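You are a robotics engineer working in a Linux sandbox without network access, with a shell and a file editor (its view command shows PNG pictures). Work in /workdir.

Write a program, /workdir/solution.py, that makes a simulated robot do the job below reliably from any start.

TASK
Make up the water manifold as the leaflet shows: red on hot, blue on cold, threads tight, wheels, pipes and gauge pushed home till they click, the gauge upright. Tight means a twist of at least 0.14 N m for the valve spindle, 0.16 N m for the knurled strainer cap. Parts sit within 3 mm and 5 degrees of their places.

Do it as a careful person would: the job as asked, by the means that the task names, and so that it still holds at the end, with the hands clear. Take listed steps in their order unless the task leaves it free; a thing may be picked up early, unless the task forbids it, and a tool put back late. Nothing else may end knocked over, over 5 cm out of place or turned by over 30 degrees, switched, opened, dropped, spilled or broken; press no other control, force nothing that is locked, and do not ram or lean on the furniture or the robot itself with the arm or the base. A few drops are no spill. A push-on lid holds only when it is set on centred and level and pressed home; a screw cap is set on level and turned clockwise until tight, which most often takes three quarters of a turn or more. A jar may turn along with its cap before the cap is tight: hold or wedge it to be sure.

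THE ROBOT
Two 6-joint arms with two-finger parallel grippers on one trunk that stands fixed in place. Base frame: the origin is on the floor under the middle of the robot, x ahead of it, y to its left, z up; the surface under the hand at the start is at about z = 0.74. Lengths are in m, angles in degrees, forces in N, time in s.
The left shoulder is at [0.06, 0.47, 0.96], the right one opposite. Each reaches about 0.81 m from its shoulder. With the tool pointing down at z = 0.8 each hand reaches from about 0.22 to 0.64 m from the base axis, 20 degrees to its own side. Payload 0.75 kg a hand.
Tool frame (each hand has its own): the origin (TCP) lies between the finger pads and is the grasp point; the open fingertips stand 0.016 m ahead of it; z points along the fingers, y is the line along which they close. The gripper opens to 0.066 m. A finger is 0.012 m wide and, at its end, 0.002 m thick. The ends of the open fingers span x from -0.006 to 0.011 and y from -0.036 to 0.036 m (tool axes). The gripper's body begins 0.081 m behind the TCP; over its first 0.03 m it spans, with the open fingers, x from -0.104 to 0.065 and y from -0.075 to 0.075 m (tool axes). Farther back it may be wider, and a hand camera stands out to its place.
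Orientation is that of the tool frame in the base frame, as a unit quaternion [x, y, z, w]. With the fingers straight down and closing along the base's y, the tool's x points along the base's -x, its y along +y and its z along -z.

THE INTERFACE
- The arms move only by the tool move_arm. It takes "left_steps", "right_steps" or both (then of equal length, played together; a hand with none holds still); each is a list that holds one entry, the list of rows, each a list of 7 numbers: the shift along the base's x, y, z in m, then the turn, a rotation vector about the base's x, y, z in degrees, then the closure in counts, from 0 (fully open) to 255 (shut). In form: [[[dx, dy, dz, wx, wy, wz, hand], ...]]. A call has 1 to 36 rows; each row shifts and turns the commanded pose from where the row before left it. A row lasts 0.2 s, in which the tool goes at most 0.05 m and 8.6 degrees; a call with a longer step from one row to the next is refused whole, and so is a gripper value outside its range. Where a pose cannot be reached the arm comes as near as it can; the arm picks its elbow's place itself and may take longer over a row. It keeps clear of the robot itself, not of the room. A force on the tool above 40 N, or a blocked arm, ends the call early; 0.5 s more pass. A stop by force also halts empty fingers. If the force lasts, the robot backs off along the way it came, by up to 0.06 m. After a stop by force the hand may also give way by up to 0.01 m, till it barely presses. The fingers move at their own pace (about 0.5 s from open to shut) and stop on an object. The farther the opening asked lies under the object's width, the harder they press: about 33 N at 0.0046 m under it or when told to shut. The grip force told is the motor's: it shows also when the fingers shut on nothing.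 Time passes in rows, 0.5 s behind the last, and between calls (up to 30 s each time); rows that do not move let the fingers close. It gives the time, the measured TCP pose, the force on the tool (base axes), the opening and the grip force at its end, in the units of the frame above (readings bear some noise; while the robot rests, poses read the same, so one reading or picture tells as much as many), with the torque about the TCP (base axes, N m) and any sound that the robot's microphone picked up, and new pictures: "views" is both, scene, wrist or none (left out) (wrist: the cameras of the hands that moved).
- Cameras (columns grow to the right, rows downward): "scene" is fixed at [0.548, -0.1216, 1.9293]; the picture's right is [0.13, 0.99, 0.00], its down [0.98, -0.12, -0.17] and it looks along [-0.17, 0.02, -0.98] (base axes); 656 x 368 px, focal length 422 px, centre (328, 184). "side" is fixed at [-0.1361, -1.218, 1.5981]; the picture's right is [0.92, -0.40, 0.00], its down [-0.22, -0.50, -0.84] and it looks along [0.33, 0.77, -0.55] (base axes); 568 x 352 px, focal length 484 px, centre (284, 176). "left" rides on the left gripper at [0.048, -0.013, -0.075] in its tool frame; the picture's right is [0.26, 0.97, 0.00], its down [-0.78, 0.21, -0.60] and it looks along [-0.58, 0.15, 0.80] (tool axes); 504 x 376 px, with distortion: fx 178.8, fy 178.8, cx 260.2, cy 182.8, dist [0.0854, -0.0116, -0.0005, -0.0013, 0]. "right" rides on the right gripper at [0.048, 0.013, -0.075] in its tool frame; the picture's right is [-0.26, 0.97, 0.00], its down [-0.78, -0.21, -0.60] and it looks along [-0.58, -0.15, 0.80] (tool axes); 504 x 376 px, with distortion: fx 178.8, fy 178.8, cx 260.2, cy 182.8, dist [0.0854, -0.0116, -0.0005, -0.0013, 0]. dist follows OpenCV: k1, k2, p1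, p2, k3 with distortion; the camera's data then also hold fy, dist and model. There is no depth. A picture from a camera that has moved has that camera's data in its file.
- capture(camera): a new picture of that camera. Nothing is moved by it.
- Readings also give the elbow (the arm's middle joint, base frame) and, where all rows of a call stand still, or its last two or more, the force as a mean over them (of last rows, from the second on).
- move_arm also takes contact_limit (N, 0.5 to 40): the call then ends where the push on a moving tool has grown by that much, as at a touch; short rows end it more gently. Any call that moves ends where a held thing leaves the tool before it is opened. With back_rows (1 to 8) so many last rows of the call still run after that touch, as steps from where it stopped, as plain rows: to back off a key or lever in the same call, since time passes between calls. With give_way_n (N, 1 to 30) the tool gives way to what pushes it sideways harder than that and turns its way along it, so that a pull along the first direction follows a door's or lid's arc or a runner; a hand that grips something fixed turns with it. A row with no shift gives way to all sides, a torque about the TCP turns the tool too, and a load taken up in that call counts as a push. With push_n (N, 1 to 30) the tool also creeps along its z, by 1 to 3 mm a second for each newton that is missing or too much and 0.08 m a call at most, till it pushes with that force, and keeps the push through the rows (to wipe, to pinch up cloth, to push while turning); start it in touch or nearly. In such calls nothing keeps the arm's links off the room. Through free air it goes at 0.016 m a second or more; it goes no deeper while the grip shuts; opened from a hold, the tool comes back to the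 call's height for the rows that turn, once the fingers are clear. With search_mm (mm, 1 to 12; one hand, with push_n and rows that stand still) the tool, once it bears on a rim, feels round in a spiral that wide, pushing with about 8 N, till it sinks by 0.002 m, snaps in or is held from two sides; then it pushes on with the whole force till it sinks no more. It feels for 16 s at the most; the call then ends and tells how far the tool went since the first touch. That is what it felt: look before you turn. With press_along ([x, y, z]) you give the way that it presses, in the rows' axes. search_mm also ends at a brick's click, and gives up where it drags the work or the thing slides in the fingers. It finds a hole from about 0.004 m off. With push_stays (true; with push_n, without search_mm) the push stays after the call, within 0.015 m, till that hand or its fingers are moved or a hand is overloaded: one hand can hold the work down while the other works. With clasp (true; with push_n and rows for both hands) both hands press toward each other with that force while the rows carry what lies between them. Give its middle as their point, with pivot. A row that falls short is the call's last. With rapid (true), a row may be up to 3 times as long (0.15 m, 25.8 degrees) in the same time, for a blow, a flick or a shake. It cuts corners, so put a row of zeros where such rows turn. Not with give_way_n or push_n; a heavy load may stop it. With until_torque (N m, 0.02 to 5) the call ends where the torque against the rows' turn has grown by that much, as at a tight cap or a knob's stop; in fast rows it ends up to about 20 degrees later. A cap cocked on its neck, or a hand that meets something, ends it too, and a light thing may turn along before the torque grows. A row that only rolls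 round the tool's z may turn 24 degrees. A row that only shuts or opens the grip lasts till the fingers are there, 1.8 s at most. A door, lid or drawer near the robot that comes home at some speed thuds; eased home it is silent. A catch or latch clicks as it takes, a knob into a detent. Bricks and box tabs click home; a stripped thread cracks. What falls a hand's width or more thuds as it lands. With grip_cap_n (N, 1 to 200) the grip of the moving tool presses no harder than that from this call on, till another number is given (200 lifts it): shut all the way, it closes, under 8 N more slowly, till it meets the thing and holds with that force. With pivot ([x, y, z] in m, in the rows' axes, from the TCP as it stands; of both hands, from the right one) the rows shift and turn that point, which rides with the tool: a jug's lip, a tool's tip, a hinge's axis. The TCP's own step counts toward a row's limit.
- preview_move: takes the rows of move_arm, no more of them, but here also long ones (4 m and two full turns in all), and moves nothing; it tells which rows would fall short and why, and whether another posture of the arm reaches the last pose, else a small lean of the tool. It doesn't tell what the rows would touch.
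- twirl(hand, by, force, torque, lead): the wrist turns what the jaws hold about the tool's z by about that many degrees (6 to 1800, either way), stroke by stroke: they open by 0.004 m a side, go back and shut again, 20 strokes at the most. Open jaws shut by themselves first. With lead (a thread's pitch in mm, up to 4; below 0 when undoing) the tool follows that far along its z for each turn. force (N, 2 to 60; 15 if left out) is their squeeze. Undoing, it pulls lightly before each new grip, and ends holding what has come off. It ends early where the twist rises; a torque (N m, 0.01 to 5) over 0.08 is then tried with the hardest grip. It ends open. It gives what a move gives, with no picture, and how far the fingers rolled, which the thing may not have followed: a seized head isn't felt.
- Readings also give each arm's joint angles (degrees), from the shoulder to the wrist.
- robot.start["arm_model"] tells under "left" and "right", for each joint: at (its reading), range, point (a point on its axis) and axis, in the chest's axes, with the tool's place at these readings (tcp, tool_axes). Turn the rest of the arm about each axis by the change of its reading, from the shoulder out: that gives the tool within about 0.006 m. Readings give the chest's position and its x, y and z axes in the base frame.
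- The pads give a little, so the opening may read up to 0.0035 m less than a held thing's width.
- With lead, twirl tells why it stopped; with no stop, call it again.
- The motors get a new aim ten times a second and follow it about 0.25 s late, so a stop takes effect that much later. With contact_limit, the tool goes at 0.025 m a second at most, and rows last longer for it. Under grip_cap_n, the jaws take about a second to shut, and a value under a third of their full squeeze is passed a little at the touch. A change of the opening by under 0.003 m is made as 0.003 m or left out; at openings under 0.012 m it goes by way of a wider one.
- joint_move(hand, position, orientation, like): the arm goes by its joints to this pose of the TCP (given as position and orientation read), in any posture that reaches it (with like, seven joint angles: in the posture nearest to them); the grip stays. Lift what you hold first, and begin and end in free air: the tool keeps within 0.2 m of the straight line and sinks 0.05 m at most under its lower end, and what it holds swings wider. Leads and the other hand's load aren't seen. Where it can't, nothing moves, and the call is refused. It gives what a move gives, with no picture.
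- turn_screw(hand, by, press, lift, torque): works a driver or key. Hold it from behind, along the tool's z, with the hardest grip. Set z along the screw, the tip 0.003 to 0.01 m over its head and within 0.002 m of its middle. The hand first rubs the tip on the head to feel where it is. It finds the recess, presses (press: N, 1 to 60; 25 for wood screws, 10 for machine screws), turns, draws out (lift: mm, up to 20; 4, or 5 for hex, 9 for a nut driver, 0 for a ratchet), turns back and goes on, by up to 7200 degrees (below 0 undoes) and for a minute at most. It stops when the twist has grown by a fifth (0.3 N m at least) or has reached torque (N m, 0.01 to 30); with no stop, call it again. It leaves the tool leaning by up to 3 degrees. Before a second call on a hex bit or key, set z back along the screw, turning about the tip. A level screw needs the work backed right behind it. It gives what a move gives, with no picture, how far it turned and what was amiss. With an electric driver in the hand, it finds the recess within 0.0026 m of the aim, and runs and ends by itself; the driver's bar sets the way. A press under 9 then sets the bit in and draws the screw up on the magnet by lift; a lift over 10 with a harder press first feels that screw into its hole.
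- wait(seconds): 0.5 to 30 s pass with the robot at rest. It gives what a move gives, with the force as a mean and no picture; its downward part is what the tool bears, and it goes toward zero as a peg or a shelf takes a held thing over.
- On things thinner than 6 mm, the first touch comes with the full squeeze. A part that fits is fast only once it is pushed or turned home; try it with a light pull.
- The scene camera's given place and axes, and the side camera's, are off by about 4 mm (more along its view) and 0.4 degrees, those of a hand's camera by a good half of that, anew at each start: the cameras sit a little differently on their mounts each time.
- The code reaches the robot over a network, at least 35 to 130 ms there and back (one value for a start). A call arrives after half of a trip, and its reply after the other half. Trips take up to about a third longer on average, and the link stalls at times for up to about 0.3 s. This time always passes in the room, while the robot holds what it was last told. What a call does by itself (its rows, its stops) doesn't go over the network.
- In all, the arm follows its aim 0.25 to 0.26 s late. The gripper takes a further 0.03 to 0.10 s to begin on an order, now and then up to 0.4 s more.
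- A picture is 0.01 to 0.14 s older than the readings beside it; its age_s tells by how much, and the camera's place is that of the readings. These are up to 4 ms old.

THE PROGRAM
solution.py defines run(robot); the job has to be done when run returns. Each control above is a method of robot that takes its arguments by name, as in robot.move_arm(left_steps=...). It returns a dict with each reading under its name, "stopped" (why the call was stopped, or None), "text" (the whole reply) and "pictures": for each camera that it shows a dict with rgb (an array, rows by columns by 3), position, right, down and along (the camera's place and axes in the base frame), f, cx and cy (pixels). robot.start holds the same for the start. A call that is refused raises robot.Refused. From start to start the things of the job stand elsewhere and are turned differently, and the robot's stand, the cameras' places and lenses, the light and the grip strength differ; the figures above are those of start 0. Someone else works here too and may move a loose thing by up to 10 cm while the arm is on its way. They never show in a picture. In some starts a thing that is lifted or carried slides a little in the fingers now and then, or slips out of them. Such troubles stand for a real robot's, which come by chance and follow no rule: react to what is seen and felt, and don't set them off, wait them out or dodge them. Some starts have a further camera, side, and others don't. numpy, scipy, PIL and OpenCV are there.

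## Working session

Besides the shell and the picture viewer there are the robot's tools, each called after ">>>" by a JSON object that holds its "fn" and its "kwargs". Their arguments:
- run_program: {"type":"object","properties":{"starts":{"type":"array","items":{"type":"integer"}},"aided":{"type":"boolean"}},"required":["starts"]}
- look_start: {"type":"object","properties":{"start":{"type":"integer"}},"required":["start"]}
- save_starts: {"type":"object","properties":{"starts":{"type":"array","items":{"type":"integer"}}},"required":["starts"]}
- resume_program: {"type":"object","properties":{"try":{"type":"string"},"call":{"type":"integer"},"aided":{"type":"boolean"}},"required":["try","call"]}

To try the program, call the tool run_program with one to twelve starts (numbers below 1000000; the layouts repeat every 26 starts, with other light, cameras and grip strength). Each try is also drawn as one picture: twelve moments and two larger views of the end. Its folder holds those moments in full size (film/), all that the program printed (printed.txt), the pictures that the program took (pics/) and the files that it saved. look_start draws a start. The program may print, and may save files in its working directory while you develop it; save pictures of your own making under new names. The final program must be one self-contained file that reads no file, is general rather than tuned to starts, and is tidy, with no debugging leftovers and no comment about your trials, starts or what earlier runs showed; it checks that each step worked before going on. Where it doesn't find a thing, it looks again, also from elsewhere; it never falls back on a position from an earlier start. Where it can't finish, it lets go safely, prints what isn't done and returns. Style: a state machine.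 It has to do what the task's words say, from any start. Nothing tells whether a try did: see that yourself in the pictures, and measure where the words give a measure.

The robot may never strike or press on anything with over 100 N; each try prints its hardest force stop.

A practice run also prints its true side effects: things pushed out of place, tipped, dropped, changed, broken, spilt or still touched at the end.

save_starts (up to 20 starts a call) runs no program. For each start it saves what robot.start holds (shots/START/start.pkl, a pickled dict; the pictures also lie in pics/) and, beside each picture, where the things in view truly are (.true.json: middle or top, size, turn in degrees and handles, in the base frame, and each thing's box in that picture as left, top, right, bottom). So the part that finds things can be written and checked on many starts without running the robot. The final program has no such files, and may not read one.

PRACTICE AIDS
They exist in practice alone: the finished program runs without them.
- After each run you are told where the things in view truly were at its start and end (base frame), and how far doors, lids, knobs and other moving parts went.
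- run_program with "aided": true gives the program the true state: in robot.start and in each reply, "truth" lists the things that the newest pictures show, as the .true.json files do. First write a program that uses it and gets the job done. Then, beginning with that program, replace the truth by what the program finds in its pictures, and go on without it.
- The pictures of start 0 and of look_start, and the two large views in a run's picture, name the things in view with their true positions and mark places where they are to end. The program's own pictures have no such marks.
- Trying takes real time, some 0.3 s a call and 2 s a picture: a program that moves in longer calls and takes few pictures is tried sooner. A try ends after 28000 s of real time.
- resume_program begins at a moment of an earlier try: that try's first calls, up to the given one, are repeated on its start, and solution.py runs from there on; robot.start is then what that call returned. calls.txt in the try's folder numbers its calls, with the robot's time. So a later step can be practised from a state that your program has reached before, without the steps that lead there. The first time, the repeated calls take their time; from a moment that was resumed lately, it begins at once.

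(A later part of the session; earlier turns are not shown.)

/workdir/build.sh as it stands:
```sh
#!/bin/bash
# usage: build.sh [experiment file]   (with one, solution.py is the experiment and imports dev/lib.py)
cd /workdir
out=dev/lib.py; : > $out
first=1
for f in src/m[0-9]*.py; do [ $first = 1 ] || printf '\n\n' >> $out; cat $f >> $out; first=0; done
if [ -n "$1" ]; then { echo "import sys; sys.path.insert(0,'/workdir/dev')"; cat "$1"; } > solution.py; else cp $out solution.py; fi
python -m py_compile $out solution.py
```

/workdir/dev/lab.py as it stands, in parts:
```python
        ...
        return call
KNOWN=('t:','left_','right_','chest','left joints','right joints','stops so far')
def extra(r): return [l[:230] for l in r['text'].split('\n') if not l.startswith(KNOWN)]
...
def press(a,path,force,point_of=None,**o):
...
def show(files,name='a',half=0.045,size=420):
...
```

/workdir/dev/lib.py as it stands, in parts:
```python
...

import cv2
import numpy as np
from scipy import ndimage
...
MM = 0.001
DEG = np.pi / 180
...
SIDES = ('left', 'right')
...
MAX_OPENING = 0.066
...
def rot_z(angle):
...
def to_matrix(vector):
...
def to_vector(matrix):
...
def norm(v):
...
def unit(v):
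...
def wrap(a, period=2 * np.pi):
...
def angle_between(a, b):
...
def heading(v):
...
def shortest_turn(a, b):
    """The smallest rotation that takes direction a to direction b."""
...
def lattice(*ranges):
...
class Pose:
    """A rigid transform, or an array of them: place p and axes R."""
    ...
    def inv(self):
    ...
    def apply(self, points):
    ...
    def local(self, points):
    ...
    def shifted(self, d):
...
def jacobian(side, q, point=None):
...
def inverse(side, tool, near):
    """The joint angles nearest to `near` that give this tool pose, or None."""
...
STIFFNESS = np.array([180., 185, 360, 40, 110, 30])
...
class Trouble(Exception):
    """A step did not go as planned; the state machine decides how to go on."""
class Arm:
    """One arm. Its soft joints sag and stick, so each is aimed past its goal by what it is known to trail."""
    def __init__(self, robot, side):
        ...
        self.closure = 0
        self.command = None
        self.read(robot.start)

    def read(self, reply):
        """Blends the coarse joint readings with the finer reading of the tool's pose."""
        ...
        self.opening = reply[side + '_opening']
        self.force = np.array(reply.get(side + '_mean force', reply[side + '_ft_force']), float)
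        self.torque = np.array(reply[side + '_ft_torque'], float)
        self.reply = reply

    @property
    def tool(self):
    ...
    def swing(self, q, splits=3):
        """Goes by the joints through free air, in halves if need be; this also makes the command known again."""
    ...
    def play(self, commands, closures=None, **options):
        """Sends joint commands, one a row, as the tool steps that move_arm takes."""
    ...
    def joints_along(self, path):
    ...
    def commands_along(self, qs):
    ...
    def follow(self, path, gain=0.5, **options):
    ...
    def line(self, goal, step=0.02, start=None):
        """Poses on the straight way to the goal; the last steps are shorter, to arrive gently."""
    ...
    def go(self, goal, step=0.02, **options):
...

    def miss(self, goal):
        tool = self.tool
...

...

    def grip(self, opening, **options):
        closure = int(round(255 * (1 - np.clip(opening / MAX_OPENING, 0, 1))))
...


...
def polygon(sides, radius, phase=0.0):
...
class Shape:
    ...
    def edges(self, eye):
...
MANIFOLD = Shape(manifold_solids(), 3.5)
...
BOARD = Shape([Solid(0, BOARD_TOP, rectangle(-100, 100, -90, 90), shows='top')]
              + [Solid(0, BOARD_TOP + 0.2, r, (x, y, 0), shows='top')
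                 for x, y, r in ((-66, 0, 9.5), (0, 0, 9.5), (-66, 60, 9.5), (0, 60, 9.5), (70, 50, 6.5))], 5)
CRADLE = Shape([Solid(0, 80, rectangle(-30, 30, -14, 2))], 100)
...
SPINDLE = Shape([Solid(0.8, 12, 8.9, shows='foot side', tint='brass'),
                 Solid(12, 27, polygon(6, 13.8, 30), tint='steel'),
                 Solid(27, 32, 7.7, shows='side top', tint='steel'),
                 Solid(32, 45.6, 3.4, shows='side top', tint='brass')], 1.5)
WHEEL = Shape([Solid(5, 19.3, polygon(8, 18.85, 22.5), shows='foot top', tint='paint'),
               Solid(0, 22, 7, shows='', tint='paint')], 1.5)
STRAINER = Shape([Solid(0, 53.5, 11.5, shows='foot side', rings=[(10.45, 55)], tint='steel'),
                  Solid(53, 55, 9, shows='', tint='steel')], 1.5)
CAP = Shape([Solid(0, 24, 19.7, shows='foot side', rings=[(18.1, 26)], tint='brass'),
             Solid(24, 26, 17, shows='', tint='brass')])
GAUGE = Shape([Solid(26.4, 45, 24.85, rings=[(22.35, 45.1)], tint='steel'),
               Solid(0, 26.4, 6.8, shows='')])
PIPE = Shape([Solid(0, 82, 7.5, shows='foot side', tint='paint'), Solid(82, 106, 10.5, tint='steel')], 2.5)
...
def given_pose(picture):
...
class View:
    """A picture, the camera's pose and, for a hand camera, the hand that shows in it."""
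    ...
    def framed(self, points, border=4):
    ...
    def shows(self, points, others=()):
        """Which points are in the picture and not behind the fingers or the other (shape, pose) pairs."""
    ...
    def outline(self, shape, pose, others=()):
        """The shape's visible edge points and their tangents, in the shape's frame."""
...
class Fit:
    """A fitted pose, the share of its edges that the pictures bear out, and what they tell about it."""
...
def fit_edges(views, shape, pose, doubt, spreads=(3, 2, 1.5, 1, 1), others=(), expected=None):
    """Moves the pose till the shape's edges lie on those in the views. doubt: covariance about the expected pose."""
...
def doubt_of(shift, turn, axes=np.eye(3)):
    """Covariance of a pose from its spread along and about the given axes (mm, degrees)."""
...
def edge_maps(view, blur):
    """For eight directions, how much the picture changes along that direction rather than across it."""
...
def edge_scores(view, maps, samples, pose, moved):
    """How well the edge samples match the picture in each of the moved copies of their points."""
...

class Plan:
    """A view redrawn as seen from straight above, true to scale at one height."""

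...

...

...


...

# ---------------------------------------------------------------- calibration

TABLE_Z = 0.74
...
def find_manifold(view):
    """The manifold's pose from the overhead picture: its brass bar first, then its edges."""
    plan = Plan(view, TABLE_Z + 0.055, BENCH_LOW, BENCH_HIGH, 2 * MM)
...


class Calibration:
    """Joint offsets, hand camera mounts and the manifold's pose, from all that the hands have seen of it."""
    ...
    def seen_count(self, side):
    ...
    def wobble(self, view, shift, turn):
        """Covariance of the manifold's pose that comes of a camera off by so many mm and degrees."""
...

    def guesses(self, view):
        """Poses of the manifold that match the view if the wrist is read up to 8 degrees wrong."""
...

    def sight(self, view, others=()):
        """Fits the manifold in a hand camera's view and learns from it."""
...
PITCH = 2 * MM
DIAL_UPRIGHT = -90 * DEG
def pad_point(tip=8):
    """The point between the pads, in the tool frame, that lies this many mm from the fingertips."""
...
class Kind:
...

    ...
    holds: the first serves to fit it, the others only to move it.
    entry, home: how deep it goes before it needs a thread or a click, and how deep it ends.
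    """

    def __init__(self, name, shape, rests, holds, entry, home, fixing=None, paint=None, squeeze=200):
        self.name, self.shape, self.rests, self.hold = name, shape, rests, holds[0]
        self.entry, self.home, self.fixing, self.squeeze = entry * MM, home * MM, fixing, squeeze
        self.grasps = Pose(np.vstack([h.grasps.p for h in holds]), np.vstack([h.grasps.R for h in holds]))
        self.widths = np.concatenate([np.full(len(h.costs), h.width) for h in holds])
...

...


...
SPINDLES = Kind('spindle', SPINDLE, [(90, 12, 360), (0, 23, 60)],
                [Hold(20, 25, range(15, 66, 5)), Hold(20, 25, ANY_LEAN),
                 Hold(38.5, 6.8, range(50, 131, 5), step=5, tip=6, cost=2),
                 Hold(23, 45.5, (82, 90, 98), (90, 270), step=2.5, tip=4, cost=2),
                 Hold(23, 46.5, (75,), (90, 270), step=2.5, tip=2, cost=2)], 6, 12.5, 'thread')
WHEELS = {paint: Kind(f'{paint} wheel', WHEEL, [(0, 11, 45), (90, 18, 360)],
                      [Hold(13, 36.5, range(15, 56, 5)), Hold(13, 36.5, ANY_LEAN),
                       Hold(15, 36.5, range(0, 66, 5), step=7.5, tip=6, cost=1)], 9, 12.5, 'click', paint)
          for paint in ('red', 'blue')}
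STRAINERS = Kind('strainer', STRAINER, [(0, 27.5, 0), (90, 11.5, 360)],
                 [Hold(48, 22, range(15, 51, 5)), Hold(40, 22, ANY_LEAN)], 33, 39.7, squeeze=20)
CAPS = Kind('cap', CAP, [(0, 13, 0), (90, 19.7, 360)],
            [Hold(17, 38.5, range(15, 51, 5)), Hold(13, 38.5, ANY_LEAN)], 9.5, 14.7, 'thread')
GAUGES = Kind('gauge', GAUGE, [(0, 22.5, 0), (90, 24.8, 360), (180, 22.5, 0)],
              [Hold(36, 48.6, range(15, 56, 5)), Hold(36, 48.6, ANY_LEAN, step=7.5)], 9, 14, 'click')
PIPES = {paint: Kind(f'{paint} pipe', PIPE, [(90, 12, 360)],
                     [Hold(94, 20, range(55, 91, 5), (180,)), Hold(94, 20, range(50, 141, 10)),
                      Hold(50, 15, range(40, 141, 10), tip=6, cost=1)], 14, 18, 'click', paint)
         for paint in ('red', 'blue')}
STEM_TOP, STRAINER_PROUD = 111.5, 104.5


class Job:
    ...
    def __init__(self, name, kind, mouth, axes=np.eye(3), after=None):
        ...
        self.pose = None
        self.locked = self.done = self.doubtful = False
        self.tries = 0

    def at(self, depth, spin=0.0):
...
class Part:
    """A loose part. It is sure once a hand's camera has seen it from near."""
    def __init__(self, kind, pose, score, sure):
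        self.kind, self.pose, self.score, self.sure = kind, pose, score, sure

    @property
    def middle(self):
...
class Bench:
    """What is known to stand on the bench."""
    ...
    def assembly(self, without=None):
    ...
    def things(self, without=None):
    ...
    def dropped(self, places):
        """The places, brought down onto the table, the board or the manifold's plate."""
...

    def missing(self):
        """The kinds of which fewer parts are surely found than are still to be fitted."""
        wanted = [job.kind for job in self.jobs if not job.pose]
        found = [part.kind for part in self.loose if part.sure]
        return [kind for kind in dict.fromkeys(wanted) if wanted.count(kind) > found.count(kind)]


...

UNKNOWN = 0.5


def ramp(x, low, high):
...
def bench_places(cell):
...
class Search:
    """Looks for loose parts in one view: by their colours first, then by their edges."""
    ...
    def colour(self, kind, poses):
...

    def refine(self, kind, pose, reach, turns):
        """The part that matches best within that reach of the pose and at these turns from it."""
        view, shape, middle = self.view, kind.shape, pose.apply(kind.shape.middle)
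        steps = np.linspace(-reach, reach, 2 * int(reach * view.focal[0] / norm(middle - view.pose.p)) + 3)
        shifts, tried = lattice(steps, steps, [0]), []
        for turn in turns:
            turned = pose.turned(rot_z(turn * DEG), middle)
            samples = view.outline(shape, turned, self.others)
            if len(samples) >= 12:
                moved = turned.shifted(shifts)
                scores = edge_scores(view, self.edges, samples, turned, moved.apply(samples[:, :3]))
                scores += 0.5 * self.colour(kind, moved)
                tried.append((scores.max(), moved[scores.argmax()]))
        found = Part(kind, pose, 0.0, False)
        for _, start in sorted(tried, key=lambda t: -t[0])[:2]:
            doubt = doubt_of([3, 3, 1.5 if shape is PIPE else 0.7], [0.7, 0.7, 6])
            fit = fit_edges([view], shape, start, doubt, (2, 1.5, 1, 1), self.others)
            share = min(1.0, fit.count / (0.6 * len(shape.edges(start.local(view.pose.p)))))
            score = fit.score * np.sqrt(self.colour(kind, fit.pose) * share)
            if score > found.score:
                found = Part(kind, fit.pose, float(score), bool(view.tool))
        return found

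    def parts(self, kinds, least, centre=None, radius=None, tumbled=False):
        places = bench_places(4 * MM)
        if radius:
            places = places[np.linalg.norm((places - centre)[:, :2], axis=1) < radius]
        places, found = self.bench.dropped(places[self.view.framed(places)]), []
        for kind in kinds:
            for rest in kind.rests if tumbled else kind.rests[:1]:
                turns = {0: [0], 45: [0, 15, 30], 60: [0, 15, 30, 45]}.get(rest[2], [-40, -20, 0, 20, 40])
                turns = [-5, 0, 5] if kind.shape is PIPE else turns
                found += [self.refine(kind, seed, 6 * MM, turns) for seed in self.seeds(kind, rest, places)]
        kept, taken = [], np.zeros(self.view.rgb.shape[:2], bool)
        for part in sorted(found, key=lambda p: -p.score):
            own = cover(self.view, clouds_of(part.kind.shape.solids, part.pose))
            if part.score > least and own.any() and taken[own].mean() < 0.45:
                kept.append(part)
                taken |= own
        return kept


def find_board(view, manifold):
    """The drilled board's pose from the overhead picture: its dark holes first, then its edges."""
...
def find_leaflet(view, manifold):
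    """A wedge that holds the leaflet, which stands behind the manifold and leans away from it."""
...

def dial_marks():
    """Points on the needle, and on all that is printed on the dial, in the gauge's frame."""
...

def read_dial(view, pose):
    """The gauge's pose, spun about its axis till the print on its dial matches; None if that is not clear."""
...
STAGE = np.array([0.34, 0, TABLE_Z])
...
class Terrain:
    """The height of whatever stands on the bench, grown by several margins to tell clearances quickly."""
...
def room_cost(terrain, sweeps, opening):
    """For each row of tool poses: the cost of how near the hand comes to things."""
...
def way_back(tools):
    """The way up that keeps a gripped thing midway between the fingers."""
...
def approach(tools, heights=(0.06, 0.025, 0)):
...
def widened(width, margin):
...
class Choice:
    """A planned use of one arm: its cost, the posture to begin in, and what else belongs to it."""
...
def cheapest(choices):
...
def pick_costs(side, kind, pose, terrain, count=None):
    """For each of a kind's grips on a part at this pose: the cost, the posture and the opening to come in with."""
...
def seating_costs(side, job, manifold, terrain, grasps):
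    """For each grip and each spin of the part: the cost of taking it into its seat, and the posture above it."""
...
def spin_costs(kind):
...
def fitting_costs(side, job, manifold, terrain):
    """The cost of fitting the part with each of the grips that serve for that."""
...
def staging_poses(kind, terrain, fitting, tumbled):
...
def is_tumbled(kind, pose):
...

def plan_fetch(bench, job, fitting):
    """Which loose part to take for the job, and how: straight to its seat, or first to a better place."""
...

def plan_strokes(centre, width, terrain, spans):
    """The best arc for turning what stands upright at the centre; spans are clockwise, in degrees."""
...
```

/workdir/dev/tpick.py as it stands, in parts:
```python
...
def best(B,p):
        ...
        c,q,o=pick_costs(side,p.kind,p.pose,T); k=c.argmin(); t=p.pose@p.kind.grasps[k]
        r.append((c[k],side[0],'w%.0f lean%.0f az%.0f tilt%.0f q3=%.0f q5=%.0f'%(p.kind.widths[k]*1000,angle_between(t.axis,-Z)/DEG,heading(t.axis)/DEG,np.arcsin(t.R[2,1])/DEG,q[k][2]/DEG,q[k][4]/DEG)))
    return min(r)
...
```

View /workdir/v/a.png

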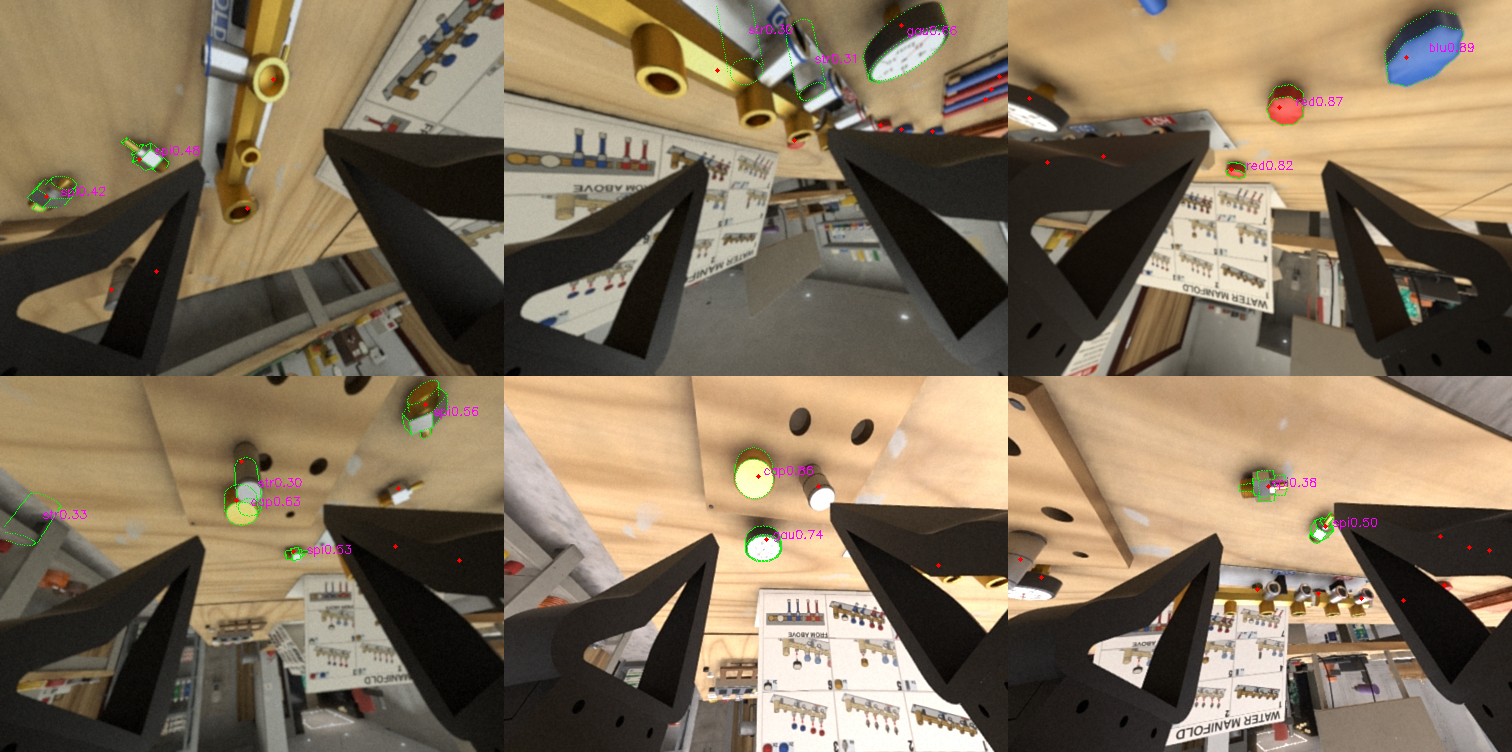

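```bash
cd /workdir; df -h /workdir | tail -1; python - <<'E'
s=open('src/m2_arm.py').read()
s=s.replace("""        self.command = None
        self.read(robot.start)
""","""        self.command = None
        self.clicks = 0
        self.read(robot.start)
""")
s=s.replace("""        self.force = np.array(reply.get(side + '_mean force', reply[side + '_ft_force']), float)
        self.torque = np.array(reply[side + '_ft_torque'], float)
""","""        self.torque = np.array(reply[side + '_ft_torque'], float)
        heard = ' '.join(line for line in reply.get('text', '').splitlines() if line.startswith('heard'))
        self.clicks += 'snap' in heard or 'click' in heard
""")
old=s[s.index("    def miss(self, goal):"):s.index("    def grip(self, opening")]
new='''    def press(self, path, force, point):
        """Follows the path while the point (in the tool frame) pushes with that force."""
        qs = self.joints_along(path)
        bends = [jacobian(self.side, q + self.offset, tool.apply(point))[:3].T @ force / STIFFNESS
                 for q, tool in zip(qs, path)]
        self.play([command + bend for command, bend in zip(self.commands_along(qs), bends)])

    def arrive(self, goal, way, within=1.5 * MM):
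        """Comes to the goal from a little way off in that direction, and once more if it ends too far from it."""
        for _ in range(3):
            self.go(goal.shifted(way * 5 * MM), gain=0.7)
            self.go(goal, gain=0.7)
            if norm(goal.p - self.tool.p) < within:
                return
        if norm(goal.p - self.tool.p) > 2.5 * within:
            raise Trouble(f'the {self.side} hand does not get to its goal')

'''
s=s.replace(old,new)
open('src/m2_arm.py','w').write(s)

s=open('src/m4_vision.py').read()
s=s.replace('''class Plan:
''','''def likeliest(view, maps, shape, poses, shifts, others, bonus, count=2):
    """Of all these poses at all these shifts, the few whose edges match the view best."""
    tried = []
    for pose in poses:
        samples = view.outline(shape, pose, others)
        if len(samples) >= 12:
            moved = pose.shifted(shifts)
            scores = edge_scores(view, maps, samples, pose, moved.apply(samples[:, :3])) + bonus(moved)
            tried.append((scores.max(), moved[scores.argmax()]))
    return [pose for _, pose in sorted(tried, key=lambda t: -t[0])[:count]]


class Plan:
''')
s=s.replace('''    def guesses(self, view):''','''    def locate(self, view, others):
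        """The manifold's pose as this view has it, which takes out what is left of the arm's error."""
        fit = fit_edges([view], MANIFOLD, self.manifold, self.wobble(view, 1, 0.4), (4, 3, 2, 1.5, 1, 1), others)
        return fit.pose if fit.score > 0.35 and fit.count > 60 else self.manifold

    def guesses(self, view):''')
open('src/m4_vision.py','w').write(s)

s=open('src/m5_parts.py').read()
s=s.replace('''    entry, home: how deep it goes before it needs a thread or a click, and how deep it ends.
''','''    entry, home: how deep it goes before it needs a thread or a click, and how deep it ends.
    spins: the turns about its axis that look different.
''')
s=s.replace("def __init__(self, name, shape, rests, holds, entry, home, fixing=None, paint=None, squeeze=200):","def __init__(self, name, shape, rests, holds, entry, home, fixing=None, paint=None, squeeze=200, spins=(0,)):")
s=s.replace("""        self.grasps = Pose(np.vstack([h.grasps.p""","""        self.spins = np.radians(spins)
        self.grasps = Pose(np.vstack([h.grasps.p""")
s=s.replace("step=2.5, tip=2, cost=2)], 6, 12.5, 'thread')","step=2.5, tip=2, cost=2)],\n                6, 12.5, 'thread', spins=(0, -15, 15, 30))")
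s=s.replace("tip=6, cost=1)], 9, 12.5, 'click', paint)\n          for","tip=6, cost=1)],\n                      9, 12.5, 'click', paint, spins=(0, -15, 15))\n          for")
s=s.replace("STEM_TOP, STRAINER_PROUD = 111.5, 104.5","STEM_TOP, STRAINER_PROUD = 111.5, 104.5\nCOLLAR = {SPINDLES: 25.5 * MM, CAPS: 17 * MM, GAUGES: 36 * MM}")
s=s.replace("""        self.locked = self.done = self.doubtful = False
        self.tries = 0
""","""        self.locked = self.done = False
        self.effort = 0
""")
s=s.replace("""        self.kind, self.pose, self.score, self.sure = kind, pose, score, sure
""","""        self.kind, self.pose, self.score, self.sure = kind, pose, score, sure
        self.looked_from = []
""")
s=s.replace('''    def missing(self):
        """The kinds of which fewer parts are surely found than are still to be fitted."""
        wanted = [job.kind for job in self.jobs if not job.pose]
        found = [part.kind for part in self.loose if part.sure]
        return [kind for kind in dict.fromkeys(wanted) if wanted.count(kind) > found.count(kind)]
''','''    def wanted(self):
        return Counter(job.kind for job in self.jobs if not job.pose)

    def missing(self):
        """The kinds of which fewer parts are surely found than are still to be fitted."""
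        return self.wanted() - Counter(part.kind for part in self.loose if part.sure)

    def note(self, found):
        """Enters newly seen parts in place of what was known to lie there, unless that is the surer."""
        for part in found:
            rivals = [old for old in self.loose if norm((old.middle - part.middle)[:2]) < 20 * MM]
            if part.sure or not any(old.sure or old.score > part.score for old in rivals):
                part.looked_from = [eye for old in rivals for eye in old.looked_from]
                self.loose = [old for old in self.loose if old not in rivals] + [part]
''')
open('src/m5_parts.py','w').write(s)

s=open('src/m0_head.py').read()
s=s.replace("import cv2\n","from collections import Counter\n\nimport cv2\n")
open('src/m0_head.py','w').write(s)

s=open('src/m6_find.py').read()
old=s[s.index("    def refine(self"):s.index("        kept, taken = [], np.zeros")]
new='''    def refine(self, kind, pose, reach, turns):
        """The part that matches best within that reach of the pose and at these turns from it."""
        view, shape, middle = self.view, kind.shape, pose.apply(kind.shape.middle)
        distance = norm(middle - view.pose.p)
        steps = np.linspace(-reach, reach, 2 * int(reach * view.focal[0] / distance) + 3)
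        poses = [pose.turned(rot_z(turn * DEG), middle) for turn in turns]
        found = Part(kind, pose, 0.0, False)
        for start in likeliest(view, self.edges, shape, poses, lattice(steps, steps, [0]), self.others,
                               lambda moved: 0.5 * self.colour(kind, moved), 2 + len(poses) // 9):
            doubt = doubt_of([3, 3, 1.5 if shape is PIPE else 0.7], [0.7, 0.7, 6])
            fit = fit_edges([view], shape, start, doubt, (2, 1.5, 1, 1), self.others)
            share = min(1.0, fit.count / (0.6 * len(shape.edges(start.local(view.pose.p)))))
            score = fit.score * np.sqrt(self.colour(kind, fit.pose) * share)
            if score > found.score:
                found = Part(kind, fit.pose, float(score), score > SURE and distance < NEAR)
        return found

    def turns(self, kind, pose):
        if abs(pose.axis[2]) > 0.7:
            return kind.spins / DEG
        if kind.shape is PIPE:
            return [-5, 0, 5, 175, 180, 185]
        return range(0, 360, 20 if self.view.tool else 30)

    def plain(self, part):
        """Whether the part would show well in this view."""
        others = self.others + [(other.kind.shape, other.pose) for other in self.bench.loose
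                                if other.sure and other is not part]
        points = part.pose.apply(np.vstack([points for _, points in part.kind.patches]))
        return norm(part.middle - self.view.pose.p) < NEAR and self.view.shows(points, others).mean() > 0.8

    def parts(self, kinds, least, tumbled):
        places, known = bench_places(4 * MM), [part for part in self.bench.loose if part.kind in kinds]
        if self.view.tool:
            places = places[np.linalg.norm(places - self.view.pose.p, axis=1) < FAR]
            known = [part for part in known if norm(part.middle - self.view.pose.p) < FAR]
        places = self.bench.dropped(places[self.view.framed(places)])
        seeds = [(part.kind, part.pose) for part in known]
        for kind in kinds:
            for rest in kind.rests if tumbled else kind.rests[:1]:
                seeds += [(kind, seed) for seed in self.seeds(kind, rest, places)]
        found = [self.refine(kind, seed, 6 * MM, self.turns(kind, seed)) for kind, seed in seeds]
'''
s=s.replace(old,new)
s=s.replace("UNKNOWN = 0.5\n","UNKNOWN = 0.5\nSURE, NEAR, FAR = 0.45, 0.24, 0.33\n")
s=s.replace('''def dial_marks():''','''def find_held(view, kind, expected, others):
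    """The fit of a part in the fingers, where it may have slid or pivoted."""
    tool, shape, maps = view.tool, kind.shape, edge_maps(view, 1.2)
    pad = tool.apply(pad_point())
    poses = [(expected @ Pose(R=rot_z(spin))).turned(to_matrix(tool.R[:, 1] * pivot * DEG), pad)
             for spin in kind.spins for pivot in range(-30, 31, 6)]
    shifts = lattice(np.arange(-12, 13, 1.5), [0], np.arange(-12, 13, 1.5)) * MM @ tool.R.T
    starts = likeliest(view, maps, shape, poses, shifts, others,
                       lambda moved: -5 * np.linalg.norm(moved.p - expected.p, axis=1))
    doubt = doubt_of([2, 2, 2], [3, 4, 3], tool.R)
    kept = fit_edges([view], shape, expected, doubt, (3, 2, 1.5, 1, 1, 1), others)
    slid = max((fit_edges([view], shape, start, doubt, (2, 1.5, 1, 1), others) for start in starts),
               key=lambda fit: fit.score, default=kept)
    return slid if slid.score > kept.score + 0.06 else kept


def find_seated(view, job, manifold, others):
    """The fit of the job's part in its seat, at whatever depth it stands."""
    kind, seat = job.kind, manifold @ job.seat
    poses = [manifold @ job.pose @ Pose(R=rot_z(spin)) for spin in kind.spins]
    shifts = np.arange(-8, 8.1, 1)[:, None] * MM * seat.axis
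    starts = likeliest(view, edge_maps(view, 1.0), kind.shape, poses, shifts, others, lambda moved: 0)
    doubt = doubt_of([1, 1, 3], [1.5, 1.5, 6], seat.R)
    return max((fit_edges([view], kind.shape, start, doubt, (2, 1.5, 1, 1), others) for start in starts),
               key=lambda fit: fit.score, default=Fit(None))


def dial_marks():''')
open('src/m6_find.py','w').write(s)
E
cat > src/m8_hands.py <<'E'
# ---------------------------------------------------------------- handling

TURNING_GRIP = {SPINDLES: 16, CAPS: 18, GAUGES: 200}
TIGHT_TWIST = 0.25
CAMMED = 1.2 * MM


class Held:
    """A part between an arm's fingers."""

    def __init__(self, arm, kind, pose):
        self.arm, self.kind, self.width = arm, kind, arm.opening
        self.place = arm.tool.inv() @ pose

    @property
    def pose(self):
        return self.arm.tool @ self.place

    @property
    def gone(self):
        return self.arm.opening < 0.5 * self.width

    def tool_for(self, pose):
        return pose @ self.place.inv()


class Hands:
    """The two arms with their cameras. One works while the other stays parked."""

    def __init__(self, robot):
        self.robot = robot
        self.arms = {side: Arm(robot, side) for side in SIDES}
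        self.arm = self.held = self.bench = None
        self.scene_error = Pose()

    def overhead(self):
        picture = self.robot.capture(camera='scene')['pictures']['scene']
        return View(picture, self.scene_error @ given_pose(picture))

    def look(self):
        picture = self.robot.capture(camera=self.arm.side)['pictures'][self.arm.side]
        return self.bench.calibration.view(self.arm, picture)

    def travel(self, side, q, opening=None):
        if self.arm and self.arm.side != side:
            self.park()
        arm = self.arm = self.arms[side]
        if q is None:
            raise Trouble(f'a pose is out of the reach of the {side} arm')
        load = self.held.place.apply(self.held.kind.shape.corners) if self.held else np.zeros((0, 3))
        terrain = Terrain(self.bench.things())
        for station in route(side, arm.q + arm.offset, q, terrain, max(arm.opening, opening or 0), load):
            arm.swing(station - arm.offset)
        if opening and abs(opening - arm.opening) > 1 * MM:
            arm.grip(opening)

    def park(self):
        if self.arm:
            self.travel(self.arm.side, parking(self.arm.side))
            self.arm = None

    def view_of(self, target, slant, used):
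        """A close view of the target from a place other than the used ones, to which it is added."""
        plan = plan_view(target, slant, Terrain(self.bench.things()), self.arm and self.arm.side, used)
        if not plan:
            return None
        self.travel(plan.side, plan.q, MAX_OPENING)
        view = self.look()
        used.append(view.pose.p)
        return view

    def rise(self, height):
        tool = self.arm.tool
        self.arm.go(tool.shifted(way_back(tool) * height))

    def seize(self, kind, pose, tool, width):
        """Comes down on a part and shuts the fingers on it."""
        arm = self.arm
        arm.arrive(tool, way_back(tool))
        arm.grip(0, grip_cap_n=kind.squeeze)
        if abs(arm.opening - width) > 4.5 * MM:
            raise Trouble(f'the fingers did not close on the {kind.name} as they should')
        self.held = Held(arm, kind, pose)

    def release(self):
        """Stops pressing, opens the fingers and lifts them clear."""
        arm, self.held = self.arm, None
        arm.follow([arm.tool], gain=0)
        arm.grip(widened(arm.opening, 12 * MM))
        self.rise(0.05)

    def check_hold(self):
        """Looks how the part lies in the fingers now."""
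        held, view = self.held, self.look()
        fit = find_held(view, held.kind, held.pose, self.bench.assembly())
        if held.gone or fit.score < 0.3:
            raise Trouble(f'the {held.kind.name} is not seen in the fingers')
        held.place = self.arm.tool.inv() @ fit.pose
        return view

    def align(self, job):
        """The job's seat, and the tool pose that puts the held part straight onto its mouth."""
        held, view = self.held, self.check_hold()
        others = self.bench.assembly(job)[1:] + [(held.kind.shape, held.pose)]
        seat = self.bench.calibration.locate(view, others) @ job.seat
        return seat, held.tool_for(Pose(seat.p, shortest_turn(held.pose.axis, seat.axis) @ held.pose.R))

    def sink(self, mouth, axis, depth, least, most):
        """Presses the held part in from the tool pose at its mouth, harder only while it does not yield."""
        arm, force, clicks = self.arm, least, self.arm.clicks
        reached = (mouth.p - arm.tool.p) @ axis
        while reached < depth and force <= most and arm.clicks == clicks:
            arm.press([mouth.shifted(-axis * (reached + 1.5 * MM))] * 2, -axis * force, self.held.place.p)
            before, reached = reached, (mouth.p - arm.tool.p) @ axis
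            force += 3 * (reached - before < 1.5 * MM)
        return reached

    def straddle(self, job, spans):
        """Sets the open fingers round a seated part, ready to turn it; gives the strokes' plan and centre."""
        collar, bench = Z * COLLAR[job.kind], self.bench
        centre = (bench.manifold @ job.pose).apply(collar)
        plan = plan_strokes(centre, job.kind.hold.width + 1.5 * MM, Terrain(bench.things(job)), spans)
        if not plan:
            raise Trouble(f'there is no room to turn the {job.name}')
        above = stroke_tools(centre + Z * 0.04, plan.start, plan.lean, plan.roll)
        self.travel(plan.side, inverse(plan.side, above, plan.q), plan.opening)
        centre = (bench.calibration.locate(self.look(), bench.assembly()[1:]) @ job.pose).apply(collar)
        self.arm.arrive(stroke_tools(centre, plan.start, plan.lean, plan.roll), Z)
        return plan, centre

    def stroke(self, kind, plan, centre):
        """Grips and turns along the planned arc till the part resists; gives the angle and whether it did."""
        arm, angle = self.arm, 0.0
        arm.grip(0, grip_cap_n=TURNING_GRIP[kind])
        if abs(arm.opening - kind.hold.width) > 4.5 * MM:
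            raise Trouble(f'the fingers did not close on the {kind.name} as they should')
        narrowest = arm.opening
        count = int(np.ceil(abs(plan.span) / (31 * DEG)))
        for angles in np.linspace(0, plan.span, 4 * count + 1)[1:].reshape(count, 4):
            arm.press(list(stroke_tools(centre, plan.start - angles, plan.lean, plan.roll)), -3 * Z, pad_point())
            angle, narrowest = angles[-1], min(narrowest, arm.opening)
            twist = -arm.torque @ arm.tool.axis / np.cos(plan.lean)
            if twist > TIGHT_TWIST or (kind is SPINDLES and arm.opening - narrowest > CAMMED):
                return angle, True
        return angle, False

    def unwind(self, plan, centre, angle):
        """Takes the open fingers back to where the arc begins."""
        angles = np.linspace(angle, 0, int(abs(angle) / (7.5 * DEG)) + 2)[1:]
        self.arm.follow(list(stroke_tools(centre, plan.start - np.r_[angles, 0], plan.lean, plan.roll)))
E
cat > src/m9_states.py <<'E'
# ---------------------------------------------------------------- the state machine

MOST_EFFORT = 60
NUDGES = np.vstack([[0, 0], [0, 0], polygon(4, 1.5), polygon(6, 3, 45)]) * MM
SWEEP = lattice([0.33, 0.47, 0.62], np.arange(-0.58, 0.5, 0.15), [TABLE_Z + 0.015])


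class Fitter:
    """Each state is a method that does one step, checks it and gives the next state."""

    def __init__(self, robot):
        self.robot, self.hands = robot, Hands(robot)
        self.bench = self.job = self.plan = None
        self.upset = False
        self.last_place = STAGE
        self.unswept = []
        self.mishaps = 0

    def run(self):
        state = self.set_up
        while state:
            state = self.step(state)
        undone = [job.name for job in self.bench.jobs if not job.done] if self.bench else ['the manifold was not found']
        print('Not done: ' + ', '.join(undone) if undone else 'The manifold is made up.')

    def step(self, state):
        try:
            return state()
        except (Trouble, self.robot.Refused) as trouble:
            print(f'{state.__name__}: {trouble}')
            self.mishaps += 1
            return self.recover if self.mishaps < 40 else self.finish if state != self.finish else None

    # Getting to know the bench

    def set_up(self):
        hands = self.hands
        for arm in hands.arms.values():
            arm.swing(parking(arm.side))
        view = hands.overhead()
        manifold = find_manifold(view)
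        if not manifold:
            raise Trouble('the manifold is not in the overhead picture')
        self.bench = hands.bench = Bench(Calibration(hands.arms, manifold))
        self.bench.leaflet = find_leaflet(view, manifold)
        return self.calibrate

    def calibrate(self):
        hands, calibration = self.hands, self.bench.calibration
        for side in SIDES:
            postures_left = calibration_postures(side, calibration.manifold, Terrain(self.bench.things()), 12)
            while postures_left and calibration.seen_count(side) < 7:
                hands.travel(side, postures_left.pop(0), MAX_OPENING)
                calibration.sight(hands.look())
            if calibration.seen_count(side) < 3:
                raise Trouble(f'the {side} camera does not make out the manifold')
        hands.scene_error = calibration.manifold @ calibration.first.inv()
        return self.survey

    def survey(self):
        """Takes stock from overhead."""
        hands, bench = self.hands, self.bench
        hands.park()
        view = hands.overhead()
        bench.board = bench.board or find_board(view, bench.manifold)
        bench.note(Search(view, bench).parts(bench.wanted(), 0.15, self.upset))
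        self.unswept = sorted(SWEEP, key=lambda place: norm(place - self.last_place))
        return self.scout

    def observe(self, view):
        """Brings the loose parts up to date with what a hand's camera shows."""
        bench, search = self.bench, Search(view, self.bench)
        found = search.parts(bench.wanted(), 0.25, self.upset)
        bench.loose = [part for part in bench.loose if not (part.sure and search.plain(part))]
        bench.note(found)

    def scout(self):
        """Looks closely at the likeliest places, then at all others, till every part is surely found."""
        bench, missing = self.bench, self.bench.missing()
        leads = [part for part in bench.loose if part.kind in missing and not part.sure and len(part.looked_from) < 2]
        if leads:
            lead = max(leads, key=lambda part: part.score - 0.2 * len(part.looked_from))
            view = self.hands.view_of(lead.middle, 25, lead.looked_from)
            if not view:
                bench.loose.remove(lead)
        elif missing and self.unswept:
            view = self.hands.view_of(self.unswept.pop(0), 20, [])
        else:
            bench.loose = [part for part in bench.loose if part.sure]
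            bench.rack = bench.rack or [(CRADLE, Pose([*part.pose.p[:2], TABLE_Z + 14 * MM], part.pose.R))
                                        for part in bench.loose if part.kind.shape is PIPE]
            return self.choose
        if view:
            self.observe(view)
        return self.scout

    # Fetching a part

    def choose(self):
        """Takes up the leaflet's next step and plans how to fetch a part for it."""
        bench = self.bench
        jobs = [job for job in bench.jobs
                if not job.done and job.effort < MOST_EFFORT and (not job.after or job.after.done)]
        if not jobs:
            return self.finish
        job = self.job = jobs[0]
        job.effort += 4
        if job.pose:
            return self.inspect
        if job.kind is GAUGES:
            self.orient_gauge()
        terrain = Terrain(bench.things())
        self.fitting = {side: fitting_costs(side, job, bench.manifold, terrain) for side in SIDES}
        self.plan = plan_fetch(bench, job, self.fitting)
        if not self.plan:
            print(f'choose: no {job.kind.name} can be taken')
            job.effort += 16
            bench.loose = [part for part in bench.loose if part.kind is not job.kind]
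            self.upset = True
            return self.survey
        self.last_place = self.plan.part.middle
        return self.pick

    def orient_gauge(self):
        for part in self.bench.loose:
            used = []
            while part.kind is GAUGES and not is_tumbled(GAUGES, part.pose) and len(used) < 3:
                view = self.hands.view_of(part.pose.apply(Z * 45 * MM), 10, used)
                if not view:
                    break
                seen = Search(view, self.bench).refine(GAUGES, part.pose, 6 * MM, [0])
                dial = read_dial(view, seen.pose) if seen.sure else None
                if dial:
                    part.pose = dial
                if dial or not seen.sure:
                    break

    def pick(self):
        hands, bench, plan = self.hands, self.bench, self.plan
        kind, pose = plan.part.kind, plan.part.pose
        hands.travel(plan.side, plan.q, plan.opening)
        self.observe(hands.look())
        same = [part for part in bench.loose if part.kind is kind and part.score > 0.35
                and norm(part.middle - plan.part.middle) < 8 * MM
                and angle_between(part.pose.axis, pose.axis) < 12 * DEG]
        bench.loose = [part for part in bench.loose if part.sure or part in same]
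        if not same:
            print(f'pick: the {kind.name} is not where it was')
            return self.survey if kind in bench.missing() else self.choose
        part = same[0]
        tool = self.tool_at(part, pose, plan.grip)
        if not np.isfinite(room_cost(Terrain(bench.things(part)), approach(tool, (0.025, 0))[None], plan.opening)[0]):
            return self.choose
        hands.arm.go(tool.shifted(way_back(tool) * 0.025), gain=0.7)
        near = Search(hands.look(), bench).refine(kind, part.pose, 3 * MM, [0])
        if near.score < 0.3:
            raise Trouble(f'the {kind.name} is not between the fingers')
        hands.seize(kind, self.as_planned(near, pose), self.tool_at(near, pose, plan.grip), kind.widths[plan.grip])
        bench.loose.remove(part)
        hands.rise(0.04)
        hands.check_hold()
        return self.insert if plan.direct else self.lay

    @staticmethod
    def as_planned(part, planned):
        """The part's pose, with the planned spin where a spin does not show."""
        if len(part.kind.spins) > 1:
            return part.pose
        return Pose(part.pose.p, shortest_turn(planned.axis, part.pose.axis) @ planned.R)

    @staticmethod
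    def tool_at(part, planned, grip):
        return Pose(part.pose.p, shortest_turn(planned.axis, part.pose.axis) @ planned.R) @ part.kind.grasps[grip]

    def lay(self):
        """Sets the held part down where it can be taken with a better grip."""
        hands, bench, held = self.hands, self.bench, self.hands.held
        kind, terrain = held.kind, Terrain(bench.things())
        staging = staging_poses(kind, terrain, self.fitting, is_tumbled(kind, held.pose))
        plan = plan_laying(held.arm.side, kind, held.place.inv(), held.width, terrain, self.fitting, staging)
        if not plan:
            raise Trouble(f'there is no place to lay the {kind.name}')
        hands.travel(plan.side, plan.q)
        hands.check_hold()
        tool = held.tool_for(plan.pose)
        held.arm.arrive(tool, way_back(tool), 3 * MM)
        bench.loose.append(Part(kind, plan.pose, 1.0, True))
        hands.release()
        return self.choose

    # Fitting it

    def insert(self):
        """Brings the held part over its seat and sets it in as deep as it goes without a thread or a click."""
        hands, bench, job, held = self.hands, self.bench, self.job, self.hands.held
        arm, kind = held.arm, job.kind
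        cost, q = seating_costs(arm.side, job, bench.manifold, Terrain(bench.things()), held.place.inv()[None])
        cost = cost[0] + spin_costs(kind)
        if not np.isfinite(cost.min()):
            return self.lay
        hands.travel(arm.side, q[0, cost.argmin()])
        seat, mouth = hands.align(job)
        arm.go(mouth.shifted(seat.axis * 12 * MM), step=0.008)
        for nudge in NUDGES:
            for height in (4, 3):
                seat, mouth = hands.align(job)
                mouth = mouth.shifted(seat.R[:, :2] @ nudge)
                arm.go(mouth.shifted(seat.axis * height * MM), step=0.008)
            clicks = arm.clicks
            arm.follow([mouth.shifted(seat.axis * height * MM) for height in (2, 0, -1.5)], gain=0)
            hands.sink(mouth, seat.axis, kind.entry + 1 * MM, 2, 11)
            job.locked = arm.clicks > clicks and kind.fixing == 'click'
            seat, self.mouth = hands.align(job)
            inside = seat.inv() @ held.pose
            if job.locked or (-inside.p[2] > kind.entry - 2 * MM and norm(inside.p[:2]) < 3 * MM):
                job.pose = job.at(-inside.p[2], heading(inside.R[:, 0]))
                self.mouth = mouth
                if kind.fixing == 'click':
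                    return self.push
                hands.release()
                return self.screw if kind.fixing else self.inspect
            arm.go(arm.tool.shifted(seat.axis * (5 * MM - inside.p[2])), step=0.005)
        raise Trouble(f'the {job.name} does not go in')

    def push(self):
        """Presses the part home till it clicks."""
        hands, job = self.hands, self.job
        clicks, axis = hands.arm.clicks, (self.bench.manifold @ job.seat).axis
        try:
            if not job.locked:
                hands.sink(self.mouth, axis, job.kind.home + 8 * MM, 5, 29)
        finally:
            job.locked = job.locked or hands.arm.clicks > clicks
        if job.locked:
            job.pose = job.at(job.kind.home, heading((job.seat.inv() @ job.pose).R[:, 0]))
        hands.release()
        return self.inspect

    def regrip(self):
        """Takes hold of a part that stands in its seat but has not clicked."""
        hands, bench, job = self.hands, self.bench, self.job
        kind, pose, terrain = job.kind, bench.manifold @ job.pose, Terrain(bench.things(job))
        choices = []
        for side in SIDES:
            cost, q, openings = pick_costs(side, kind, pose, terrain, len(kind.hold.costs))
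            choices.append(Choice(cost.min(), side, q[cost.argmin()], grip=cost.argmin(), opening=openings[cost.argmin()]))
        plan = cheapest(choices)
        if not plan:
            raise Trouble(f'there is no room to take hold of the {job.name}')
        hands.travel(plan.side, plan.q, plan.opening)
        manifold = bench.calibration.locate(hands.look(), bench.assembly()[1:])
        pose, seat = manifold @ job.pose, manifold @ job.seat
        hands.seize(kind, pose, pose @ kind.grasps[plan.grip], kind.hold.width)
        self.mouth = hands.arm.tool.shifted(seat.p - pose.p)
        return self.push

    def screw(self):
        """Turns the part stroke by stroke till it has resisted in two grips running."""
        hands, job, kind = self.hands, self.job, self.job.kind
        plan, centre = hands.straddle(job, (180, 120, 60))
        depth = -(job.seat.inv() @ job.pose).p[2]
        turned, resisted = 0.0, 0
        while resisted < 2 and turned < 5 * 2 * np.pi:
            angle, tight = hands.stroke(kind, plan, centre)
            hands.arm.grip(plan.opening)
            turned, resisted = turned + angle, resisted + 1 if tight else 0
            sunk = np.clip(kind.home - depth, 0, PITCH * angle / (2 * np.pi))
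            depth, centre = depth + sunk, centre - Z * sunk
            job.pose = job.at(depth)
            if resisted < 2:
                hands.unwind(plan, centre, angle)
        job.locked = resisted == 2
        hands.rise(0.045)
        return self.inspect

    def twist(self):
        """Turns the gauge in its seat till its dial stands upright."""
        hands, job = self.hands, self.job
        askew = wrap(heading(job.pose.R[:, 0]) - DIAL_UPRIGHT) / DEG
        plan, centre = hands.straddle(job, [np.clip(askew + 3 * np.sign(askew), -90, 90)])
        arm = hands.arm
        arm.grip(0, grip_cap_n=200)
        angles = np.linspace(0, plan.span, int(abs(plan.span) / (4 * DEG)) + 2)[1:]
        arm.press(list(stroke_tools(centre, plan.start - angles, plan.lean, plan.roll)), -3 * Z, pad_point())
        hands.release()
        return self.inspect

    def inspect(self):
        """Looks whether the part stands home in its seat."""
        hands, bench, job, kind = self.hands, self.bench, self.job, self.job.kind
        job.effort += 4
        used, pose = [], None
        while not pose and len(used) < 3:
            target = (bench.manifold @ job.pose).apply(Z * kind.hold.z)
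            view = hands.view_of(target, 25 if kind is GAUGES else 55, used)
            if not view:
                break
            manifold = bench.calibration.locate(view, bench.assembly()[1:])
            others = [(shape, manifold @ bench.manifold.inv() @ at) for shape, at in bench.assembly(job)]
            fit = find_seated(view, job, manifold, others)
            if fit.score > 0.4:
                pose = read_dial(view, fit.pose) if kind is GAUGES else fit.pose
        if not pose:
            print(f'inspect: the {job.name} is not in its seat')
            job.pose, job.locked, self.upset = None, False, True
            return self.survey
        inside = (manifold @ job.seat).inv() @ pose
        depth, spin = -inside.p[2], heading(inside.R[:, 0])
        job.pose = job.at(depth, spin)
        if job.effort >= MOST_EFFORT:
            return self.choose
        if kind.fixing and (not job.locked or depth < kind.home - 3 * MM):
            job.locked = False
            return self.screw if kind.fixing == 'thread' else self.regrip
        if kind is GAUGES and abs(wrap(spin - DIAL_UPRIGHT)) > 2.5 * DEG:
            return self.twist
        job.pose, job.done = job.at(kind.home, spin), True
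        print(f'{job.name}: done')
        return self.choose

    # When a step fails, and at the end

    def recover(self):
        """Gets the hand free after a failed step and decides where to take the work up again."""
        hands, job, held = self.hands, self.job, self.hands.held
        if not self.bench:
            return self.set_up
        if job:
            job.effort += 4
        if held and not held.gone and not job.pose:
            seat = self.bench.manifold @ job.seat
            inside = seat.local(held.pose.p)
            if norm(inside[:2]) < 8 * MM and inside[2] < 10 * MM:
                hands.arm.go(hands.arm.tool.shifted(seat.axis * (15 * MM - inside[2])), step=0.005)
            else:
                hands.rise(0.02)
            job.effort += 4
            return self.insert if job.effort % 24 < 16 else self.lay
        if hands.arm:
            self.last_place, self.upset = hands.arm.tool.p, self.upset or bool(held)
            hands.release()
        if min(map(self.bench.calibration.seen_count, SIDES)) < 3:
            return self.calibrate
        return self.inspect if job and job.pose and not job.done else self.survey

    def finish(self):
        if self.hands.held:
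            self.hands.release()
        self.hands.park()


def run(robot):
    Fitter(robot).run()
E
cat > dev/harness.py <<'E'
"""Development wrapper: logs, records and checkpoints the state machine."""
import pickle, time, sys, os, io, builtins
import lib
from truthy import *
np.set_printoptions(precision=1,suppress=True,linewidth=200)
KINDS=[SPINDLES,*WHEELS.values(),STRAINERS,CAPS,GAUGES,*PIPES.values()]
SHAPES=[MANIFOLD,BOARD,CRADLE,SPINDLE,WHEEL,STRAINER,CAP,GAUGE,PIPE]
def kind_of(t):
    n=t['name']; c=n.split()[0]
    return SPINDLES if 'spindle' in n else WHEELS[c] if 'wheel' in n else PIPES[c] if 'pipe' in n else STRAINERS if 'mesh' in n else CAPS if 'cap' in n else GAUGES if 'gauge' in n else None
KNOWN=('t:','left_','right_','chest','left joints','right joints','stops so far','truth')
class Rec:
    def __init__(s,robot,n=0): s._r=robot; s.start=robot.start; s.Refused=robot.Refused; s.n=n; s.truth=[]; s.t=0
    def __getattr__(s,name):
        def call(**k):
            try: r=getattr(s._r,name)(**k)
            except s.Refused as e: log('  refused',name,str(e)[:150]); raise
            s.n+=1; s.t=r.get('t',s.t)
            if name=='capture': s.truth=r.get('truth') or []
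            ex=[l[:200] for l in r['text'].split('\n') if not l.startswith(KNOWN)] if name!='capture' else []
            if ex or r.get('stopped'): log('  !',s.n,name,r.get('stopped') or '',*ex)
            return r
        return call
class P(pickle.Pickler):
    def persistent_id(s,o):
        if isinstance(o,Rec): return 'robot'
        for i,k in enumerate(KINDS+SHAPES):
            if o is k: return i
class U(pickle.Unpickler):
    robot=None
    def persistent_load(s,i): return s.robot if i=='robot' else (KINDS+SHAPES)[i]
def dump(o,f):
    with open(f,'wb') as h: P(h).dump(o)
def load(f,robot=None):
    u=U(open(f,'rb')); u.robot=robot; return u.load()
LOG=None
def log(*a):
    global LOG
    LOG=LOG or open('log.txt','w'); builtins.print(*a,file=LOG,flush=True)
def say(*a): log('>>',*a); builtins.print(*a,flush=True) if 'done' not in str(a[0])[-5:] else None
def wrapm(owner,name,after):
    f=getattr(owner,name)
    def g(*a,**k):
        r=f(*a,**k); after(r,*a,**k); return r
    g.__name__=name; setattr(owner,name,g)
def install(F):
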